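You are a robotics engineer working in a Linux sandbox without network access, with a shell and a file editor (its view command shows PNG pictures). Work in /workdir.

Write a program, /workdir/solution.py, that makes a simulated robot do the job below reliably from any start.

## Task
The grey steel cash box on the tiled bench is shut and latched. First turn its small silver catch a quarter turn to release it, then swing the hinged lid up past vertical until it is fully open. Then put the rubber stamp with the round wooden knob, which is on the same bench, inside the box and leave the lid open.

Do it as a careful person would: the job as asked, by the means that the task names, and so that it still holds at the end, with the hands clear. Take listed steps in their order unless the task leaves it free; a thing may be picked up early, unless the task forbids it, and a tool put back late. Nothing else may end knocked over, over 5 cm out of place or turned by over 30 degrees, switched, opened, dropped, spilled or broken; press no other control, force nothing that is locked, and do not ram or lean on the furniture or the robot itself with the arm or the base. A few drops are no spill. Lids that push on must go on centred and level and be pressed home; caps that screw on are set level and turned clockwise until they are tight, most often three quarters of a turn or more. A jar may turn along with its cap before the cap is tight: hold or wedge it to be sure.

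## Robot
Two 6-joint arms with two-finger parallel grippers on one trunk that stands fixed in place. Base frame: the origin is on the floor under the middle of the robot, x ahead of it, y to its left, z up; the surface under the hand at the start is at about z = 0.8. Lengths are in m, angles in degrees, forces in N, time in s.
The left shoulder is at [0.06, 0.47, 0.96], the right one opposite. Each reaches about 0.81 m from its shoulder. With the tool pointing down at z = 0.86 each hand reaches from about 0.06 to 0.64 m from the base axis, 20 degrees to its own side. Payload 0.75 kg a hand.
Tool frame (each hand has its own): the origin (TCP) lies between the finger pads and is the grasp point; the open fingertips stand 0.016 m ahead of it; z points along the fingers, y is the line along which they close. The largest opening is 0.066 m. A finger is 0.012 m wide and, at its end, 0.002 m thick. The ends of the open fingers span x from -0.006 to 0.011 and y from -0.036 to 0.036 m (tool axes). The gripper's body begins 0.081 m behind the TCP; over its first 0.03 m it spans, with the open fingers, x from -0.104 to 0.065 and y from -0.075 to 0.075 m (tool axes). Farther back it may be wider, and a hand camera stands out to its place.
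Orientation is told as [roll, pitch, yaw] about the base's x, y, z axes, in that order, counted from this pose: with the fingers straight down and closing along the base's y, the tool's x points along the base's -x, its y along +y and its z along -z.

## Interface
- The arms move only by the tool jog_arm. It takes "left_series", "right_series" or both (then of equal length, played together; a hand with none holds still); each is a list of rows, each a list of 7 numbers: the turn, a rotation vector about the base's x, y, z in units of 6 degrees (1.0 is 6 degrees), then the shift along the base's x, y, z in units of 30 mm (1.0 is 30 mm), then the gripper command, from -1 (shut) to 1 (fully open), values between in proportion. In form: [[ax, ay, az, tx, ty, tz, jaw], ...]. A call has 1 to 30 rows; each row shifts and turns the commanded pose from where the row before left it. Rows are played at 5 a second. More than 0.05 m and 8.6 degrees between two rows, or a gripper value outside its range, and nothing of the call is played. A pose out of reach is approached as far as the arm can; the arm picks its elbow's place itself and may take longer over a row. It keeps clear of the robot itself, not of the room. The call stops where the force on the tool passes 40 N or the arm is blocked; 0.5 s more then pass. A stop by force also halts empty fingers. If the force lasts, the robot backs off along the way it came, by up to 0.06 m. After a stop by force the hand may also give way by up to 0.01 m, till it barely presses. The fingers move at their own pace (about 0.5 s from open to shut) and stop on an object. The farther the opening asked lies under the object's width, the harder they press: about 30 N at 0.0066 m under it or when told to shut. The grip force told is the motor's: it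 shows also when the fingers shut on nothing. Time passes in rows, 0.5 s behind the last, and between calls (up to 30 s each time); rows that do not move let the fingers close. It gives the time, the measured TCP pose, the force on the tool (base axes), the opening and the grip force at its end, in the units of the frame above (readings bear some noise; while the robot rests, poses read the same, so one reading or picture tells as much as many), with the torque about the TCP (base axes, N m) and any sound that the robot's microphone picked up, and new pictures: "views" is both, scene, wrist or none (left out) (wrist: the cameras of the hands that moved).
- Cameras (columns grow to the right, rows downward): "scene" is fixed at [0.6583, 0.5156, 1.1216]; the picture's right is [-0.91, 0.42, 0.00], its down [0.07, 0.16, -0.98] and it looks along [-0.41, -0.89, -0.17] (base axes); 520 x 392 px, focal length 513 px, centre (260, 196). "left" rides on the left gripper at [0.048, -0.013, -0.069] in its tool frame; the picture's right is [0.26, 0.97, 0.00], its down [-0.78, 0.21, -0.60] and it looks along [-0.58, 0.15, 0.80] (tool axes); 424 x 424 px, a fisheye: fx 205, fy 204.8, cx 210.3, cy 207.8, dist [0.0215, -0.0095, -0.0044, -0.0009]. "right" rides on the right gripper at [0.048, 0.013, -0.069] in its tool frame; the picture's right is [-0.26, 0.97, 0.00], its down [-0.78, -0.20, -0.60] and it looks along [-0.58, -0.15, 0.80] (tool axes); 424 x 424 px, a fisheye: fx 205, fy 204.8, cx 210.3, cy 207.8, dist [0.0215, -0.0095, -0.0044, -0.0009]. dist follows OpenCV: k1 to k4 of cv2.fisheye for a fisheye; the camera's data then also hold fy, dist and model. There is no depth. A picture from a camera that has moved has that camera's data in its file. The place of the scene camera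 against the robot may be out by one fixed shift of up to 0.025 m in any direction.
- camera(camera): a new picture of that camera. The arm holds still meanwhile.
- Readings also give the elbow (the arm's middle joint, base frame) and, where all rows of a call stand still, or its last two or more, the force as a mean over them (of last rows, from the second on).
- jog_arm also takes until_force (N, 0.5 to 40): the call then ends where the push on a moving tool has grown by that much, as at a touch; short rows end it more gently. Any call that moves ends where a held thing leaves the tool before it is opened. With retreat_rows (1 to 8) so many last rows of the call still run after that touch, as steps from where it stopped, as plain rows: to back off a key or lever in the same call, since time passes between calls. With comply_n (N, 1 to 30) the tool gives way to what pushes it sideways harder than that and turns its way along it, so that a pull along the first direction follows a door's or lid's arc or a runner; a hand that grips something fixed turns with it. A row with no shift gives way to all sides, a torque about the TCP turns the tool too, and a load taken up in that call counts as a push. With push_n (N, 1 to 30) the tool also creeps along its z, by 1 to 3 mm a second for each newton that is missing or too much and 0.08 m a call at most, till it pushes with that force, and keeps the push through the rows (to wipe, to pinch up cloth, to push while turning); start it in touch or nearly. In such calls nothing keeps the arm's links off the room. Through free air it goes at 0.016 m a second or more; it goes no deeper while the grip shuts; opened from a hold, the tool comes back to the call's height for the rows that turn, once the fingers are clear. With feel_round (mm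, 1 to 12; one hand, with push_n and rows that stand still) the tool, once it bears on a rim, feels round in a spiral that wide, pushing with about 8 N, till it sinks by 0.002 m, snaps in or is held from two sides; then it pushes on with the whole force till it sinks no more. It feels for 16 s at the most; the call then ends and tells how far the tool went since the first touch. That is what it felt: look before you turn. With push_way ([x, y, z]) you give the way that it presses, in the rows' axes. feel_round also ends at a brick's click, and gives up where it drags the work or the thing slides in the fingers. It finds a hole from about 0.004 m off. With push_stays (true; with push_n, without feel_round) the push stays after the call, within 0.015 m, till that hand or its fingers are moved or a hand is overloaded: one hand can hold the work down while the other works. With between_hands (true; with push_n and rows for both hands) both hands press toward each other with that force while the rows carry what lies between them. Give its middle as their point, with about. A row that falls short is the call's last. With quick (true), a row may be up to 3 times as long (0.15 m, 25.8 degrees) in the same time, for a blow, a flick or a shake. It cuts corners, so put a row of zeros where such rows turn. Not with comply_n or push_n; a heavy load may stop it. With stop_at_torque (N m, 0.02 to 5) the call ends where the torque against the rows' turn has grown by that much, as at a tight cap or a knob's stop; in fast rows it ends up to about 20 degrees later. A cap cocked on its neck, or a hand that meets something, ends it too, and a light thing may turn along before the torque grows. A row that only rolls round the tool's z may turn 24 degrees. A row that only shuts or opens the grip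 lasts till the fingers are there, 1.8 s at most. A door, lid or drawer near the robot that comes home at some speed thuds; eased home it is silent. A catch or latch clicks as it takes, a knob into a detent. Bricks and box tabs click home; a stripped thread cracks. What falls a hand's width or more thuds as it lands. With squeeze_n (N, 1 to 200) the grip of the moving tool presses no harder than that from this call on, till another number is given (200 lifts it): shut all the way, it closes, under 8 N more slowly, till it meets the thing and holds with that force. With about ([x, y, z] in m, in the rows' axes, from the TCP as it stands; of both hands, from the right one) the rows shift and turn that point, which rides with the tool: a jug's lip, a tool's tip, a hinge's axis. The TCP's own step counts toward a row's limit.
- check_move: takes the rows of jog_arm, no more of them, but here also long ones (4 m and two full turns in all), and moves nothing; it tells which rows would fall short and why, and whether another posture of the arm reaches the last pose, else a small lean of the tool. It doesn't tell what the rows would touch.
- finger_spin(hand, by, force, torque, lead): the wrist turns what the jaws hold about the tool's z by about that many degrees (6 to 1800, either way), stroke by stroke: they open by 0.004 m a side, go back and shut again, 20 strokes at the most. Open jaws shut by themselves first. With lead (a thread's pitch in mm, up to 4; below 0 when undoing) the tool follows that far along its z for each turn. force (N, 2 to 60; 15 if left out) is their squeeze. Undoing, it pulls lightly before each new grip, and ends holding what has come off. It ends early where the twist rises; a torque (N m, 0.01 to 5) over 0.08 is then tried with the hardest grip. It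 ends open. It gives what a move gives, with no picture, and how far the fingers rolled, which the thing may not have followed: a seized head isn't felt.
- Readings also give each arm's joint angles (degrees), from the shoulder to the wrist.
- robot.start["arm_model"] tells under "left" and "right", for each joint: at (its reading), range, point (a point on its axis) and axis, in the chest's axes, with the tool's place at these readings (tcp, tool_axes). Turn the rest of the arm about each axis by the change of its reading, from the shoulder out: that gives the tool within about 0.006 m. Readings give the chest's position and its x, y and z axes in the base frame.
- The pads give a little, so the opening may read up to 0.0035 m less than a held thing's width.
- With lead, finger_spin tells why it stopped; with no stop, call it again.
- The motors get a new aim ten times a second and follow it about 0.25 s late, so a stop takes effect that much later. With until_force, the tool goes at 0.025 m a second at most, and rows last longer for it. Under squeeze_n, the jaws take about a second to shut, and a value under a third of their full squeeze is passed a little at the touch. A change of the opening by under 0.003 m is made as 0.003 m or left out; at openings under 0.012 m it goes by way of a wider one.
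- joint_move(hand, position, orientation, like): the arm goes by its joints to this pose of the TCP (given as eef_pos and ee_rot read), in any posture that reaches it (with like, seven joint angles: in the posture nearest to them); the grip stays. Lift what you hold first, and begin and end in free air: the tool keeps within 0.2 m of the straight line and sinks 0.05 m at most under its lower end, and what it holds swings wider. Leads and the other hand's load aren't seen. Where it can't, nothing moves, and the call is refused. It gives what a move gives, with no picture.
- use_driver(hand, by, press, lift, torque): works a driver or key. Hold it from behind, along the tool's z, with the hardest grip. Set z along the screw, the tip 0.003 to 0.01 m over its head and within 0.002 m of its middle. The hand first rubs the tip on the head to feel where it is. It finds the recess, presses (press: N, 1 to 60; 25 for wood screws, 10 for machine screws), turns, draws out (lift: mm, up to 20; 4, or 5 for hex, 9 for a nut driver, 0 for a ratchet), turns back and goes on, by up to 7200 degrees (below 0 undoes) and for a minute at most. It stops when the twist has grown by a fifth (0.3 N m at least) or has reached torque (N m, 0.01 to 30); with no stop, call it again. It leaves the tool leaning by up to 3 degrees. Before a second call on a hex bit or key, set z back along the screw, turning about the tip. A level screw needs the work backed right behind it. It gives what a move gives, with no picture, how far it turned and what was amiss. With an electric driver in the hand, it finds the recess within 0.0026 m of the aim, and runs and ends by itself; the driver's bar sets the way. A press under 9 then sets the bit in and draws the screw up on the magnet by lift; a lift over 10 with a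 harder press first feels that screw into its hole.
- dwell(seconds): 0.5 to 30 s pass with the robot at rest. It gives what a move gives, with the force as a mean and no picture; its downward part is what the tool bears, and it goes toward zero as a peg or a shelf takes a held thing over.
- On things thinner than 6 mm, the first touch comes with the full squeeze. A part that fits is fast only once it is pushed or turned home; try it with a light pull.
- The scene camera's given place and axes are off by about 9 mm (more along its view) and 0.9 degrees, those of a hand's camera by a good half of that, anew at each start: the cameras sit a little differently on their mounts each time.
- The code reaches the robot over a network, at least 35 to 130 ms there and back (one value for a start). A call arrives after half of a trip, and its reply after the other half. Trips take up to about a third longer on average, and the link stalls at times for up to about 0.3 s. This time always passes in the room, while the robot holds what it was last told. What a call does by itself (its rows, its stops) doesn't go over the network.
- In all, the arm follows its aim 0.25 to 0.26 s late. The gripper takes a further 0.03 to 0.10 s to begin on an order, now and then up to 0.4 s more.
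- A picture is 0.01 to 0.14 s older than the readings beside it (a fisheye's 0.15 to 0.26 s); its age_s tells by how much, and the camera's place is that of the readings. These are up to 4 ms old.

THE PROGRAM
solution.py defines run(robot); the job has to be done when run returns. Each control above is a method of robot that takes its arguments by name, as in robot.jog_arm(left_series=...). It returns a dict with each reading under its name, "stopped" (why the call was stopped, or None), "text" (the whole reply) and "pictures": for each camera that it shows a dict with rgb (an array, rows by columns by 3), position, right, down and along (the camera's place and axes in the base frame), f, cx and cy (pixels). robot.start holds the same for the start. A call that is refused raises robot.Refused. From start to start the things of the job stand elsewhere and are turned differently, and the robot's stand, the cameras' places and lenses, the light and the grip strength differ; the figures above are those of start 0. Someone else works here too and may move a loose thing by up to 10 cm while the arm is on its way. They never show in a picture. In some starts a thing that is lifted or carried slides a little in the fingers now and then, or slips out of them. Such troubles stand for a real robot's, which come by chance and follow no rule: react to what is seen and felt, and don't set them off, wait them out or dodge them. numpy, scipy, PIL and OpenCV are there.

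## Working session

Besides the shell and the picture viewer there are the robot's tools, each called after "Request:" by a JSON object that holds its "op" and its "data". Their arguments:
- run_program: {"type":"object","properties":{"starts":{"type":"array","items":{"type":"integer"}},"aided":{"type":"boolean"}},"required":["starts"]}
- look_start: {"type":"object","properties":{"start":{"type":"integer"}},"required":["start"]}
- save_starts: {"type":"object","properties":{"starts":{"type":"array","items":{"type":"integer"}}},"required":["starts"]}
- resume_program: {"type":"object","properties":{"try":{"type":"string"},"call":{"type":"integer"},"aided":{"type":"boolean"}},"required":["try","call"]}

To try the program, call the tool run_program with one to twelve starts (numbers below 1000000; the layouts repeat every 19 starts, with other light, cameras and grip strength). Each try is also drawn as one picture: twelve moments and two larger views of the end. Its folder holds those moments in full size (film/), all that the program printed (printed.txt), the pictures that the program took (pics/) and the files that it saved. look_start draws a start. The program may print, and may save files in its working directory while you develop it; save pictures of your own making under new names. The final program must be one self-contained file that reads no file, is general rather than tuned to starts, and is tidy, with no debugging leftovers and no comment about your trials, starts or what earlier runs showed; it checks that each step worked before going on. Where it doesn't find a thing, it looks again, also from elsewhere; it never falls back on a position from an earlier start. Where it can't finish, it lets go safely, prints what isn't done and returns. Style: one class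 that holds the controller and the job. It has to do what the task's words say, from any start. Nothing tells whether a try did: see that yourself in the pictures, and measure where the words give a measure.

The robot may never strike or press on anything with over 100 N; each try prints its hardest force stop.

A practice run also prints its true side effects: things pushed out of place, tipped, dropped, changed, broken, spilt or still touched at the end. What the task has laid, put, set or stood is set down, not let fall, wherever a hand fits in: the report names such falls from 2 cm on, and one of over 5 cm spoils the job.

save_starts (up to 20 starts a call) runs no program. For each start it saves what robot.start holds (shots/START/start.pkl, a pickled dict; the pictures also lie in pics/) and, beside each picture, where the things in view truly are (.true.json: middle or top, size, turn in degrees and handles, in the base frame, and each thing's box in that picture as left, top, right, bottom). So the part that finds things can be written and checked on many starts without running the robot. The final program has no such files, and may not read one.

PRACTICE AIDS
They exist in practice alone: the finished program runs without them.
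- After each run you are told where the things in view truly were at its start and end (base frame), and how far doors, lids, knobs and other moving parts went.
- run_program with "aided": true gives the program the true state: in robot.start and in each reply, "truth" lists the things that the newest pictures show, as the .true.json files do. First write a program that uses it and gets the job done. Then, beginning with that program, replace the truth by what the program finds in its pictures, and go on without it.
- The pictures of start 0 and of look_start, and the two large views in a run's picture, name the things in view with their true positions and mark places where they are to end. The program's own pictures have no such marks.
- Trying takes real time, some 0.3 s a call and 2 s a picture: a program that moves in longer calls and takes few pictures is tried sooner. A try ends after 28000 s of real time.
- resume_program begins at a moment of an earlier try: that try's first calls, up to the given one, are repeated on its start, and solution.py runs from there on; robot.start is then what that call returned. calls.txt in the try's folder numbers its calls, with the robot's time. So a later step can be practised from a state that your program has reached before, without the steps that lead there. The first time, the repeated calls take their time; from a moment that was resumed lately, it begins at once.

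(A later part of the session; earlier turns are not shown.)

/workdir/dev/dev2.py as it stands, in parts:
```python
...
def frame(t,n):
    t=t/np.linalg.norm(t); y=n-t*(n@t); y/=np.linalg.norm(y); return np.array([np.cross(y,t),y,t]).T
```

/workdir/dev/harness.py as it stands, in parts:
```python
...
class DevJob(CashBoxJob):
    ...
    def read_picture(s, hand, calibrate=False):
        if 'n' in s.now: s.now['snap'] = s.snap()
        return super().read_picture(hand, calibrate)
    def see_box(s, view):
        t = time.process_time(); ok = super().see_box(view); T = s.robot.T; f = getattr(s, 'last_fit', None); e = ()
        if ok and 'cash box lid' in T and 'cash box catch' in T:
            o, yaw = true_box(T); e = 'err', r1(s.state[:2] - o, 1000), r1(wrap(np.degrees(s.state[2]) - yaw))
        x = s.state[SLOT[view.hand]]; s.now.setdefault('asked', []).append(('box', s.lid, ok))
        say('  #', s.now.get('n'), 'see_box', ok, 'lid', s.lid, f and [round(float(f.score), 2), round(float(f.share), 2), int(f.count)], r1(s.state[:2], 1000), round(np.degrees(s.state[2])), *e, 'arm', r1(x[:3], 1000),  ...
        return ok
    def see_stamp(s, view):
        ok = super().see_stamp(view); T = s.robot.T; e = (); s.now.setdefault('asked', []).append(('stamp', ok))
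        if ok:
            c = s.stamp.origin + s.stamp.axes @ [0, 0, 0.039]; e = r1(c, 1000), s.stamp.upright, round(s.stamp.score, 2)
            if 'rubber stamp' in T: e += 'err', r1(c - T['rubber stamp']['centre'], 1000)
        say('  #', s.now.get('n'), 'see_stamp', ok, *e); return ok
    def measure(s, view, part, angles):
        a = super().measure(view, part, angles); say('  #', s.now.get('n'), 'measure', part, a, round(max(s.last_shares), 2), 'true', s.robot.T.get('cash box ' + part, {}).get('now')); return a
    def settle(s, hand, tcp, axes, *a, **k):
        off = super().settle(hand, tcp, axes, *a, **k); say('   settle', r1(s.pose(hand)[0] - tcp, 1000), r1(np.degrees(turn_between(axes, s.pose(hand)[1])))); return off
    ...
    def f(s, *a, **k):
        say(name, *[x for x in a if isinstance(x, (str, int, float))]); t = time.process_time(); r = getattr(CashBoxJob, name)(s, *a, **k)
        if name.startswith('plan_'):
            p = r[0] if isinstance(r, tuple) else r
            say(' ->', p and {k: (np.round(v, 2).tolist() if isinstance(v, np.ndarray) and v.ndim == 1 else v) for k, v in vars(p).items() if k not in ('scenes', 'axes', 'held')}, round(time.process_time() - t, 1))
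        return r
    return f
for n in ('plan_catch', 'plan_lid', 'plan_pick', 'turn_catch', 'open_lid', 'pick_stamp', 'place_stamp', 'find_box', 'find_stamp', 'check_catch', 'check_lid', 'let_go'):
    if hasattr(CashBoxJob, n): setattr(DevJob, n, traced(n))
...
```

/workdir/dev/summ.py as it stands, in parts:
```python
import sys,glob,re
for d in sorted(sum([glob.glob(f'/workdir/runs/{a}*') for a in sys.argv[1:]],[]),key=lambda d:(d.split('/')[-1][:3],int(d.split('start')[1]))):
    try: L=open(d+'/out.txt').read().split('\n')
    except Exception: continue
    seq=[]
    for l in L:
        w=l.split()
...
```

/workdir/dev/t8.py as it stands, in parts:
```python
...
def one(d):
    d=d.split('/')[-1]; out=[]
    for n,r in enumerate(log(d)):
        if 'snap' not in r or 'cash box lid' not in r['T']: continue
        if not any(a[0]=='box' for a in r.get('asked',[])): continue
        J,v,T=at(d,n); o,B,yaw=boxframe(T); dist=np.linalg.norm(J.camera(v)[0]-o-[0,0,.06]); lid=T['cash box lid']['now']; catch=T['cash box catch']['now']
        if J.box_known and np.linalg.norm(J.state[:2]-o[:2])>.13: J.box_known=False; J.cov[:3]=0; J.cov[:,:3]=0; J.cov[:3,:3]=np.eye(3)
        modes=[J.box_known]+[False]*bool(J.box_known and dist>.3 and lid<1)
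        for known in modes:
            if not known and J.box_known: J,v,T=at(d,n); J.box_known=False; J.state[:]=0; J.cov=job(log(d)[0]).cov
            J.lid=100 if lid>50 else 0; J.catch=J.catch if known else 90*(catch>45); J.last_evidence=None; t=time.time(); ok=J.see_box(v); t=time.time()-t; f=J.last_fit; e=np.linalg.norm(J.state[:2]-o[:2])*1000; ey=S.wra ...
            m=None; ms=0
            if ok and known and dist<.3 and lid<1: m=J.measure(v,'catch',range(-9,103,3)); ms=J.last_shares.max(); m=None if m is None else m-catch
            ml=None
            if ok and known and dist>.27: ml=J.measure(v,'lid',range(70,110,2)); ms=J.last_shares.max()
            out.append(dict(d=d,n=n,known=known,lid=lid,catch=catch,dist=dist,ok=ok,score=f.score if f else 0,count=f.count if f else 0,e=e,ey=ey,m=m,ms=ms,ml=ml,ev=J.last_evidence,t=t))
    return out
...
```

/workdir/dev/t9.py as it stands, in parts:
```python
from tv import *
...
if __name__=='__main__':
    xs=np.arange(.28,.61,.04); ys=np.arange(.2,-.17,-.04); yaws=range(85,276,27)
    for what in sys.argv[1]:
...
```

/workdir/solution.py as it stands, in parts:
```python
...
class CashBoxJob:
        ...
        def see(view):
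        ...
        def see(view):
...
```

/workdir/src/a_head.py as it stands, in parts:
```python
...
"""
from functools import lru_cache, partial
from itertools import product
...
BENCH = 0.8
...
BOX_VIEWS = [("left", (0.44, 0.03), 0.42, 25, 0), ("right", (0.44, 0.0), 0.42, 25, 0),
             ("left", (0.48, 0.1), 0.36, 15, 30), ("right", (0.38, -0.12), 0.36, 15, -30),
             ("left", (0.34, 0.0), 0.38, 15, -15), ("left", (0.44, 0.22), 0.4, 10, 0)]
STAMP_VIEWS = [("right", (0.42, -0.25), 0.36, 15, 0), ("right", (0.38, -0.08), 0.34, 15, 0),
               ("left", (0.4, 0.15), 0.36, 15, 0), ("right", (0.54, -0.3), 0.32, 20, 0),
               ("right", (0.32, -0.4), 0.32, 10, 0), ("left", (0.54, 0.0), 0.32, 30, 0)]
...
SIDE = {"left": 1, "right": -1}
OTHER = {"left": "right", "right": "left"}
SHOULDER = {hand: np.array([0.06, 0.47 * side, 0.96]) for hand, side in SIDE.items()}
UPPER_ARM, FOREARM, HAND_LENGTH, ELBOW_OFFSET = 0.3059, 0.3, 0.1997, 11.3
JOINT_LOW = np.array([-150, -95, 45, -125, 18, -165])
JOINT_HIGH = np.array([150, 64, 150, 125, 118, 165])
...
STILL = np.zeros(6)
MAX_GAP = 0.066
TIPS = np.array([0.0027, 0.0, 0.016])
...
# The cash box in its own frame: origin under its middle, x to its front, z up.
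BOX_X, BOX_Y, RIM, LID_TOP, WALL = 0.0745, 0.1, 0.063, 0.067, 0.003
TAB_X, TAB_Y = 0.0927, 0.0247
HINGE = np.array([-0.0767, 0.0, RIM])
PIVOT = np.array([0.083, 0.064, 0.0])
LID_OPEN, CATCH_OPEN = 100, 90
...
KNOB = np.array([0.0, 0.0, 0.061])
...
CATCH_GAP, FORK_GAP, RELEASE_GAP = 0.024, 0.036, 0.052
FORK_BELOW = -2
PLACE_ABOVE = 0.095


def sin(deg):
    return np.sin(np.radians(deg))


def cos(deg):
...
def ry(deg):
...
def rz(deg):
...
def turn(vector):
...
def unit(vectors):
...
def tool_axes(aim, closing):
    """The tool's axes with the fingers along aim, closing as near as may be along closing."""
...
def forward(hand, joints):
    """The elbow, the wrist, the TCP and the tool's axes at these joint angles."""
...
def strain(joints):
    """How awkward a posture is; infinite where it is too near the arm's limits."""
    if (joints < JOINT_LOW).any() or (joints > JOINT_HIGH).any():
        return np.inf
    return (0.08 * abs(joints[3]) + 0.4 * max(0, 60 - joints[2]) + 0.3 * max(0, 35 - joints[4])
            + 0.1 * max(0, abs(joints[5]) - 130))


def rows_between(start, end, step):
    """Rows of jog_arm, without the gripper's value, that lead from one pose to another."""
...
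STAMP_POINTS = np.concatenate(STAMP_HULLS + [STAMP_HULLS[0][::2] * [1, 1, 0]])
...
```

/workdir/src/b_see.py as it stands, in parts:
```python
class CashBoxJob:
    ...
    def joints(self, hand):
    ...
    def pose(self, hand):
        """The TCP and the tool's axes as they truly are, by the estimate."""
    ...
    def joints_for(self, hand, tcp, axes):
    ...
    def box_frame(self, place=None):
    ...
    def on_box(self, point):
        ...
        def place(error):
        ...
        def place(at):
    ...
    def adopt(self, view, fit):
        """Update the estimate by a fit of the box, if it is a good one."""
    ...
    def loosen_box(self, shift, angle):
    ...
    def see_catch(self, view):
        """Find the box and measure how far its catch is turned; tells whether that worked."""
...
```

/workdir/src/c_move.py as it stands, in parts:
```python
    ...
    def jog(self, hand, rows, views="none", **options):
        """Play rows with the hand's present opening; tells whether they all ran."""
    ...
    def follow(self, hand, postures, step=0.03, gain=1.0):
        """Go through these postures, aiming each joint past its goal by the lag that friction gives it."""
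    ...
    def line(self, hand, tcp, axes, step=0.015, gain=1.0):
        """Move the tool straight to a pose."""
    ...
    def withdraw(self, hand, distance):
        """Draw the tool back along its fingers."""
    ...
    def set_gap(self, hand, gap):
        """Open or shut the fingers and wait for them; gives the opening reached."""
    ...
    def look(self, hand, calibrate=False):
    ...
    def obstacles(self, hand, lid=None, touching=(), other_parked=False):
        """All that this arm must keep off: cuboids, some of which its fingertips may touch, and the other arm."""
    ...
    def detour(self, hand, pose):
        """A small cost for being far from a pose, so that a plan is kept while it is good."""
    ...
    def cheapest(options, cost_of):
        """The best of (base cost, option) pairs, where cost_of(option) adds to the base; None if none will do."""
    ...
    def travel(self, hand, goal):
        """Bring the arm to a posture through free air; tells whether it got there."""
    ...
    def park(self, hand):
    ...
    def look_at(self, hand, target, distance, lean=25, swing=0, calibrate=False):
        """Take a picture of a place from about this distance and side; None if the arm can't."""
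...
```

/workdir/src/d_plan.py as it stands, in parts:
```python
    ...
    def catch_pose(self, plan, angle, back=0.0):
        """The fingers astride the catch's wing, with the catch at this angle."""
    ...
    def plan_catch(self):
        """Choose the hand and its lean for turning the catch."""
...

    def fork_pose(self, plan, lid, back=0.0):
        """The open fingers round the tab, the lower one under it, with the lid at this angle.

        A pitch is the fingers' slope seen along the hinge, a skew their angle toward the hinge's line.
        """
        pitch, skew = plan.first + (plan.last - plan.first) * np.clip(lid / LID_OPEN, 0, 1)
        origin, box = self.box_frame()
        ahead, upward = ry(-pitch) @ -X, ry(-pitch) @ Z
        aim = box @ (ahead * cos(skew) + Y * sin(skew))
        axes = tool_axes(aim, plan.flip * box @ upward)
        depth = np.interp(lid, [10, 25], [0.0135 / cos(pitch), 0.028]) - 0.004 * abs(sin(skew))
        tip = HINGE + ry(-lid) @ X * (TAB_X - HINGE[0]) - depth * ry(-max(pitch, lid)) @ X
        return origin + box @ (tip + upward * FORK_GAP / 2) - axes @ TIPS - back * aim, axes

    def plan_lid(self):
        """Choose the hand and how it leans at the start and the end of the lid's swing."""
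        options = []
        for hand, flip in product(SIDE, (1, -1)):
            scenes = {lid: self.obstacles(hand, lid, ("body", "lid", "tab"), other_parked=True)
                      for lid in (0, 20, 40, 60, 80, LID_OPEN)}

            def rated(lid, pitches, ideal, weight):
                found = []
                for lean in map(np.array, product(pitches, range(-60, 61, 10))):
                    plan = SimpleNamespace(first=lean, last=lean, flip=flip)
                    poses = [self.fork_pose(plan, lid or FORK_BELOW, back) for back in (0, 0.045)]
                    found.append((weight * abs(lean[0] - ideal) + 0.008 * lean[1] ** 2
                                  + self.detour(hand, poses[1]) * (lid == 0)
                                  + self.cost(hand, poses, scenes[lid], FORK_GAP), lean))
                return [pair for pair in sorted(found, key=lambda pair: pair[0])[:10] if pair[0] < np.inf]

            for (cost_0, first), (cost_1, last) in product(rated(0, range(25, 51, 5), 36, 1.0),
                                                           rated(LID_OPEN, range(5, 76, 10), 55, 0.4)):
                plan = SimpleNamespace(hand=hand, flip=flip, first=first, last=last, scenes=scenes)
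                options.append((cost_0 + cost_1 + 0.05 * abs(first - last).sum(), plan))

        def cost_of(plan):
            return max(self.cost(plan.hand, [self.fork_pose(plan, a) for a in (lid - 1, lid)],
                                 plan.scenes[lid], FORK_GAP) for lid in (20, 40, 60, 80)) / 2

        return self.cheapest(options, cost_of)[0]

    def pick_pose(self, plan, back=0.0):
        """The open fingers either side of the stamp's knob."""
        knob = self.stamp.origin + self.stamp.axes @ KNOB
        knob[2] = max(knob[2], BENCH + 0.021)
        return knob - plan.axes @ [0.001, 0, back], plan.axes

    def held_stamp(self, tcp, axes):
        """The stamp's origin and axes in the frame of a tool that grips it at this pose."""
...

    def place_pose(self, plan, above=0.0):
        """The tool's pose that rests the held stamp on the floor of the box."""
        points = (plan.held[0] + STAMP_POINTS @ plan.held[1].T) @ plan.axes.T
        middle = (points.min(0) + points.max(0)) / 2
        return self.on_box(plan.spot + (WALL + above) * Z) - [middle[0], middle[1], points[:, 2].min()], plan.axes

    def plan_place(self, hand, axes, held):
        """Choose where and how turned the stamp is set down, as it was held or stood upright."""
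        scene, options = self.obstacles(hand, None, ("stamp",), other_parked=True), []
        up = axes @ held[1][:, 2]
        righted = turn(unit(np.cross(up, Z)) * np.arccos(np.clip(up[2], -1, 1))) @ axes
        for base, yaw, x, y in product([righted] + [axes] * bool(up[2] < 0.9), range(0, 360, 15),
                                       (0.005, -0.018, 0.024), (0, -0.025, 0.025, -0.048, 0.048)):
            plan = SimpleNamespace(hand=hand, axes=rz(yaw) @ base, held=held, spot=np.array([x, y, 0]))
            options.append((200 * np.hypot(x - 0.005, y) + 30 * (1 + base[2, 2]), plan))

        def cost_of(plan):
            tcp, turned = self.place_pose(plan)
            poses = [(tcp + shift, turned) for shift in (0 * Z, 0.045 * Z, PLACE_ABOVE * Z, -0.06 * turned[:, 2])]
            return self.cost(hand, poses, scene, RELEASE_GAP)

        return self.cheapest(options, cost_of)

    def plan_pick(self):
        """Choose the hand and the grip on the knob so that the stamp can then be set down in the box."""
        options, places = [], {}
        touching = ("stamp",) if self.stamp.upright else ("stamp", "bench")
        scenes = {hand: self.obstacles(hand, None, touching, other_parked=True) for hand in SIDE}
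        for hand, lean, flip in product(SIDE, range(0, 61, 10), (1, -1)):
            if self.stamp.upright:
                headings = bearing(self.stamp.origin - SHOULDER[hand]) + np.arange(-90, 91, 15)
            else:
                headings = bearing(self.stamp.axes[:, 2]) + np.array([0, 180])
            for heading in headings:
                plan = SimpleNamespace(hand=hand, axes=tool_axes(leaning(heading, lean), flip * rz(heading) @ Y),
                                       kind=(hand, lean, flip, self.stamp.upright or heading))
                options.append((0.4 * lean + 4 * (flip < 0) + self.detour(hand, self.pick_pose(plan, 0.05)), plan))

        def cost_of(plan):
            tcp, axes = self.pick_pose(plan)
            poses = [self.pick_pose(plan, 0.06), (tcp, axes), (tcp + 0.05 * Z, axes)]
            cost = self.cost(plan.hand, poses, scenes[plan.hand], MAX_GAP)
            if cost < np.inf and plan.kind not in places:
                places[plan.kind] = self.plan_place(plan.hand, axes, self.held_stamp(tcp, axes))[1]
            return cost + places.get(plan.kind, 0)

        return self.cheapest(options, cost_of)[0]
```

```bash
cd /workdir; python - <<'E'
p='src/a_head.py'; s=open(p).read()
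s=s.replace("JOINT_LOW = np.array([-150, -95, 45, -125, 18, -165])","JOINT_LOW = np.array([-150, -95, 33, -125, 18, -165])")
s=s.replace('''    return (0.08 * abs(joints[3]) + 0.4 * max(0, 60 - joints[2]) + 0.3 * max(0, 35 - joints[4])
            + 0.1 * max(0, abs(joints[5]) - 130))''','''    return (0.08 * abs(joints[3]) + 0.4 * max(0, 60 - joints[2]) + 1.5 * max(0, 47 - joints[2])
            + 0.3 * max(0, 35 - joints[4]) + 0.1 * max(0, abs(joints[5]) - 130))''')
s=s.replace("RIM, LID_TOP, WALL = 0.0745, 0.1, 0.063, 0.067, 0.003","RIM, LID_TOP, WALL = 0.0745, 0.1, 0.063, 0.067, 0.002")
open(p,'w').write(s)
p='src/d_plan.py'; s=open(p).read()
old=s[s.index("    def fork_pose(self"):s.index("    def pick_pose(self")]
new='''    def fork_pose(self, plan, lid, back=0.0):
        """The open fingers round the tab, the lower one under it, with the lid at this angle.

        A pitch is the fingers' slope seen along the hinge, a skew their angle toward the hinge's line.
        Where reach is short, the fingers go deeper and slide along the raised lid's edge.
        """
        pitch, skew = plan.first + (plan.last - plan.first) * np.clip(lid / LID_OPEN, 0, 1)
        origin, box = self.box_frame()
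        ahead, upward = ry(-pitch) @ -X, ry(-pitch) @ Z
        aim = box @ (ahead * cos(skew) + Y * sin(skew))
        axes = tool_axes(aim, plan.flip * box @ upward)
        depth = np.interp(lid, [10, 25], [0.0135 / cos(pitch), 0.044 if plan.slide else 0.028])
        tip = (HINGE + ry(-lid) @ X * (TAB_X - HINGE[0]) + np.interp(lid, [25, 55], [0, plan.slide]) * Y
               - (depth - 0.004 * abs(sin(skew))) * ry(-max(pitch, lid)) @ X)
        return origin + box @ (tip + upward * FORK_GAP / 2) - axes @ TIPS - back * aim, axes

    def plan_lid(self):
        """Choose the hand and how it leans at the start and the end of the lid's swing."""
        options = []
        for hand, flip in product(SIDE, (1, -1)):
            scenes = {lid: self.obstacles(hand, lid, ("body", "lid", "tab"), other_parked=True)
                      for lid in (0, 20, 40, 60, 80, LID_OPEN)}

            def rated(lid, pitches, ideal, weight, slide=0):
                found = []
                for lean in map(np.array, product(pitches, range(-60, 61, 10))):
                    plan = SimpleNamespace(first=lean, last=lean, flip=flip, slide=slide)
                    poses = [self.fork_pose(plan, lid or FORK_BELOW, back) for back in (0, 0.045)]
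                    found.append((weight * abs(lean[0] - ideal) + 0.008 * lean[1] ** 2 + 300 * abs(slide)
                                  + self.detour(hand, poses[1]) * (lid == 0)
                                  + self.cost(hand, poses, scenes[lid], FORK_GAP), lean, slide))
                return [entry for entry in sorted(found, key=lambda entry: entry[0])[:10] if entry[0] < np.inf]

            starts = rated(0, range(25, 51, 5), 36, 1.0)
            ends = [end for slide in (0, -0.07, 0.07) for end in rated(LID_OPEN, range(5, 76, 10), 55, 0.4, slide)]
            for (cost_0, first, _), (cost_1, last, slide) in product(starts, ends):
                plan = SimpleNamespace(hand=hand, flip=flip, first=first, last=last, slide=slide, scenes=scenes)
                options.append((cost_0 + cost_1 + 0.05 * abs(first - last).sum(), plan))

        def cost_of(plan):
            return max(self.cost(plan.hand, [self.fork_pose(plan, a) for a in (lid - 1, lid)],
                                 plan.scenes[lid], FORK_GAP) for lid in (20, 40, 60, 80)) / 2

        return self.cheapest(options, cost_of)[0]

'''
s=s.replace(old,new)
old=s[s.index("    def place_pose(self"):s.index("    def plan_pick(self")]
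new='''    def place_pose(self, plan, above=0.0):
        """The tool's pose that rests the held stamp on the plan's spot, which is given in the box's frame."""
        points = (plan.held[0] + STAMP_POINTS @ plan.held[1].T) @ plan.axes.T
        middle = (points.min(0) + points.max(0)) / 2
        return self.on_box(plan.spot + above * Z) - [middle[0], middle[1], points[:, 2].min()], plan.axes

    def bench_spots(self, hand):
        """Free spots on the bench, as (cost, spot) pairs, cheaper the nearer they are to the other arm."""
        origin, axes = self.box_frame()
        places = [np.array([x, y, BENCH]) for x in (0.31, 0.37, 0.43) for y in np.arange(-0.3, 0.11, 0.04)]
        spots = [(200 * np.linalg.norm(place - SHOULDER[OTHER[hand]]), (place - origin) @ axes) for place in places]
        return [(cost, spot) for cost, spot in spots if (abs(spot[:2]) - [BOX_X, BOX_Y]).max() > 0.075]

    def plan_place(self, hand, axes, held, spots):
        """Choose the spot where the stamp is set down and how it is turned, as it was held or stood upright."""
        scene, options = self.obstacles(hand, None, ("stamp", "bench"), other_parked=True), []
        up = axes @ held[1][:, 2]
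        righted = turn(unit(np.cross(up, Z)) * np.arccos(np.clip(up[2], -1, 1))) @ axes
        for base, yaw, (cost, spot) in product([righted] + [axes] * bool(up[2] < 0.9), range(0, 360, 15), spots):
            plan = SimpleNamespace(hand=hand, axes=rz(yaw) @ base, held=held, spot=spot)
            options.append((cost + 30 * (1 + base[2, 2]), plan))

        def cost_of(plan):
            tcp, turned = self.place_pose(plan)
            poses = [(tcp + shift, turned) for shift in (0 * Z, 0.045 * Z, PLACE_ABOVE * Z, -0.06 * turned[:, 2])]
            return self.cost(hand, poses, scene, RELEASE_GAP)

        return self.cheapest(options, cost_of)

'''
s=s.replace(old,new)
s=s.replace('''"""Choose the hand and the grip on the knob so that the stamp can then be set down in the box."""''','''"""Choose the hand and the grip on the knob, if possible so that this hand can set it down in the box."""''')
s=s.replace('''                places[plan.kind] = self.plan_place(plan.hand, axes, self.held_stamp(tcp, axes))[1]
            return cost + places.get(plan.kind, 0)''','''                places[plan.kind] = self.plan_place(plan.hand, axes, self.held_stamp(tcp, axes), BOX_SPOTS)[1]
            return cost + min(places.get(plan.kind, 0), RELAY_COST)''')
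open(p,'w').write(s)
p='src/a_head.py'; s=open(p).read()
s=s.replace('''PLACE_ABOVE = 0.095
''','''PLACE_ABOVE = 0.095

# Spots on the box's floor with their costs, and the cost of passing the stamp on by way of the bench.
BOX_SPOTS = [(200 * np.hypot(x - 0.005, y), np.array([x, y, WALL]))
             for x in (0.005, -0.018, 0.024) for y in (0, -0.025, 0.025, -0.048, 0.048)]
RELAY_COST = 55
''')
open(p,'w').write(s)
E
cat > src/e_job.py <<'E'

    # ---------------------------------------------------------------- searching and closing in

    def search(self, see, viewpoints, name):
        """Look from one viewpoint after another until the thing is seen; gives that picture."""
        for hand, place, *how in viewpoints:
            view = self.look_at(hand, np.array([*place, BENCH + 0.03]), *how)
            if view is not None and see(view):
                return view
        raise RuntimeError(f"the {name} was not found")

    @staticmethod
    def views_of(place, distance, first):
        """Viewpoints from which each hand looks at a place, the given hand first."""
        return [(hand, place[:2], distance, lean, swing)
                for lean, swing in ((20, 0), (30, 30)) for hand in (first, OTHER[first])]

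    def find_box(self, hand):
        """Look for the box where it was; failing that, forget its place and search the bench."""
        if self.box_known:
            with suppress(RuntimeError):
                return self.search(self.see_box, self.views_of(self.state, 0.38, hand), "cash box")
        if not self.lid and self.held is None:
            self.box_known = False
        return self.search(self.see_box, BOX_VIEWS, "cash box")

    def find_stamp(self, hand):
        known = self.views_of(self.stamp.origin, 0.32, hand)[:2] if self.stamp is not None else []
        return self.search(self.see_stamp, known + STAMP_VIEWS, "stamp")

    def close_in(self, hand, pose_at, see, stops):
        """Near the work stop by stop, looking until it stays put; False if it was lost or has moved far."""
        first = pose_at(0)[0]
        self.park(OTHER[hand])
        if not self.travel(hand, self.joints_for(hand, *pose_at(stops[0]))):
            return False
        for back in stops:
            for _ in range(4):
                self.settle(hand, *pose_at(back), tolerance=0.003, tries=2)
                before = self.joints_for(hand, *pose_at(0))
                if not see(self.look(hand)) or np.linalg.norm(pose_at(0)[0] - first) > 0.035:
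                    self.withdraw(hand, stops[0] - back)
                    return False
                after = self.joints_for(hand, *pose_at(0))
                if np.linalg.norm(forward(hand, after)[2] - forward(hand, before)[2]) < 0.003:
                    break
        return True

    # ---------------------------------------------------------------- the catch

    def turn_catch(self):
        """Pinch the catch's wing and turn it, pressing down so that the light box stays put."""
        plan = self.plan_catch()
        if plan is None:
            raise RuntimeError("the catch is out of reach")
        hand, start = plan.hand, self.catch
        self.gap[hand] = CATCH_GAP
        if not self.close_in(hand, partial(self.catch_pose, plan, start), self.see_box, (0.05, 0.022)):
            self.find_box(hand)
            return
        self.settle(hand, *self.catch_pose(plan, start))
        if 0.001 < self.set_gap(hand, 0) < 0.012:
            poses = [self.catch_pose(plan, angle) for angle in np.linspace(start, CATCH_OPEN + 8, 25)]
            rows = [row for a, b in zip(poses, poses[1:]) for row in rows_between(a, b, 0.01)]
            for part, force in (([STILL] * 10, CATCH_PRESS), (rows, CATCH_PRESS), ([STILL] * 15, 1)):
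                self.jog(hand, part, push_n=force, push_way=[0, 0, -1])
        self.set_gap(hand, 0.016)
        self.withdraw(hand, 0.05)
        self.loosen_box(0.015, 8)
        self.set_gap(hand, RELEASE_GAP)
        if not self.see_catch(self.look(hand)):
            self.search(self.see_catch, self.views_of(self.on_box(PIVOT), 0.25, hand) + BOX_VIEWS, "catch")

    # ---------------------------------------------------------------- the lid

    def open_lid(self):
        """Slip one finger under the lid's tab and follow the lid's arc to its stop."""
        plan = self.plan_lid()
        if plan is None:
            raise RuntimeError("the lid's tab is out of reach")
        hand = plan.hand
        self.gap[hand] = FORK_GAP
        if not self.close_in(hand, partial(self.fork_pose, plan, FORK_BELOW), self.see_box, (0.05, 0.025)):
            self.find_box(hand)
            return
        self.settle(hand, *self.fork_pose(plan, FORK_BELOW))
        for angles in (np.arange(0, 12, 1.5), np.arange(12, 50, 3), np.arange(50, 85, 3), np.arange(85, LID_OPEN + 2, 1.0)):
            if not self.follow(hand, [self.joints_for(hand, *self.fork_pose(plan, angle)) for angle in angles]):
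                break
            self.look(hand)
        self.withdraw(hand, 0.05)
        self.lid = LID_OPEN
        self.loosen_box(0.01, 5)
        self.check_lid()

    def check_lid(self):
        """Look at the box from its front and measure how far the lid is open; gives that picture."""
        origin, axes = self.box_frame()
        hand = max(SIDE, key=lambda hand: unit(SHOULDER[hand] - origin) @ axes[:, 0])
        return self.search(self.see_lid, self.views_of(origin, 0.4, hand) + BOX_VIEWS, "lid")

    # ---------------------------------------------------------------- the stamp

    def holds_stamp(self, hand):
        return self.now[hand + "_finger_gap"] > 0.012

    def pick_stamp(self, plan):
        """Grip the stamp's knob and lift it; tells whether the hand holds it."""
        hand = plan.hand
        self.gap[hand] = MAX_GAP
        if not self.close_in(hand, partial(self.pick_pose, plan), self.see_stamp, (0.09, 0.045)):
            return False
        self.settle(hand, *self.pick_pose(plan), tolerance=0.002)
        if self.set_gap(hand, 0) < 0.022:
            self.set_gap(hand, MAX_GAP)
            self.withdraw(hand, 0.06)
            return False
        tcp, axes = self.pose(hand)
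        self.held, self.stamp = self.held_stamp(tcp, axes), None
        self.line(hand, tcp + 0.05 * Z, axes)
        return True

    def carry_stamp(self, hand):
        """Bring the held stamp over the box; gives the plan for setting it down, None if it can't go there."""
        for _ in range(4):
            plan = self.plan_place(hand, self.pose(hand)[1], self.held, BOX_SPOTS)[0]
            if plan is None or not self.holds_stamp(hand):
                break
            if self.close_in(hand, partial(self.place_pose, plan), self.see_box, (PLACE_ABOVE,)):
                return plan
            if self.holds_stamp(hand):
                self.find_box(hand)
        return None

    def set_down(self, hand, plan):
        """Set the stamp down as planned or, with no plan, on a free spot of the bench, and let go."""
        if plan is None and self.holds_stamp(hand):
            plan = self.plan_place(hand, self.pose(hand)[1], self.held, self.bench_spots(hand))[0]
            if plan is None or not self.travel(hand, self.joints_for(hand, *self.place_pose(plan, 0.05))):
                plan = None
        if plan is not None and self.holds_stamp(hand):
            self.settle(hand, *self.place_pose(plan, 0.025), tolerance=0.004, tries=2)
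            self.settle(hand, *self.place_pose(plan, -0.002), tolerance=0.003, tries=3)
        tcp, axes = self.pose(hand)
        self.stamp = SimpleNamespace(origin=np.array([*tcp[:2], BENCH]), axes=np.eye(3), upright=True)
        self.held = None
        self.set_gap(hand, RELEASE_GAP)
        self.withdraw(hand, 0.06)

    def move_stamp(self):
        """Take the stamp to the box, then look where it is."""
        plan = self.plan_pick()
        if plan is None:
            raise RuntimeError("the stamp is out of reach")
        if self.pick_stamp(plan):
            self.set_down(plan.hand, self.carry_stamp(plan.hand))
        if not (self.stamp_is_inside() and self.see_stamp(self.check_lid())):
            self.find_stamp(plan.hand)

    def stamp_is_inside(self):
        """Whether the stamp, where it was last seen, is within the box's walls."""
        origin, axes = self.box_frame()
        middle = (self.stamp.origin + self.stamp.axes @ KNOB / 2 - origin) @ axes
        return abs(middle[0]) < BOX_X and abs(middle[1]) < BOX_Y

    # ---------------------------------------------------------------- the job

    def run(self):
        for hand in SIDE:
            self.read_picture(hand, calibrate=True)
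        for hand in SIDE:
            self.set_gap(hand, CATCH_GAP)
            self.look(hand, calibrate=True)
            self.gap[hand] = MAX_GAP
        self.find_stamp("right")
        self.find_box("left")
        steps = [("the catch is not released", self.turn_catch, lambda: self.catch >= CATCH_OPEN - 7),
                 ("the lid is not open", self.open_lid, lambda: self.lid >= LID_OPEN - 6),
                 ("the stamp is not in the box", self.move_stamp, self.stamp_is_inside)]
        for missing, step, done in steps:
            for _ in range(6):
                if not done():
                    step()
            if not done():
                raise RuntimeError(missing)
        for hand in SIDE:
            self.park(hand)
E
sed -i 's/^from functools import/from contextlib import suppress\nfrom functools import/; s/^FORK_BELOW = -2/CATCH_PRESS = 15\nFORK_BELOW = -2/' src/a_head.py
python - <<'E'
p='/workdir/dev/harness.py'; s=open(p).read()
s=s.replace("def see_box(s, view):\n        t = time.process_time(); ok = super().see_box(view);","def adopt(s, view, fit):\n        t = time.process_time(); ok = super().adopt(view, fit);")
s=s.replace("def measure(s, view, part, angles):\n        a = super().measure(view, part, angles)","def measure(s, view, x, part, angles):\n        a = super().measure(view, x, part, angles)")
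s=s.replace("'place_stamp',","'carry_stamp', 'set_down',").replace("'check_catch', ","")
open(p,'w').write(s)
p='/workdir/dev/summ.py'; s=open(p).read()
s=s.replace("'place_stamp'","'set_down'"); open(p,'w').write(s)
p='/workdir/dev/t8.py'; s=open(p).read()
s=s.replace("J.measure(v,'","J.measure(v,f.x,'"); open(p,'w').write(s)
E
./mk.sh; sed -i 's/xs=np.arange(.28,.61,.04)/xs=np.arange(float(sys.argv[2]),.61,.04)/' dev/t9.py; time python dev/t9.py L .48
```

```text
1331 solution.py
L     85         112        139        166        193        220        247        274         (y from +.20 to -.16)
0.48  lllllllLLR llllllLrrr lllllrrrrr lllllrrrrr llllllrrrr llllllrrrr llllRrrrrr lLRRrrrrrr
0.52  llllllLlLR lllllLLrrr lllllLrrrr lllllrrrrr llllllrrrr llllllrrrr llllRRrrrr lLRrRrrrrr
0.56  lllllLlL.. llllLLLRrr llllLrrrrr llllLRrrrr lllllLRrrr llllllRrrr lllLRRRrrr LL.RrRrrrr
0.60  llllLlL... lllLLL.RRr lllLLrrrrr lllLLrRRrr llllLlRRRr llllllRRrr lllL.RRRrr L...RrRrrr
real	1m53.209s
user	3m44.166s
sys	0m0.062s
```

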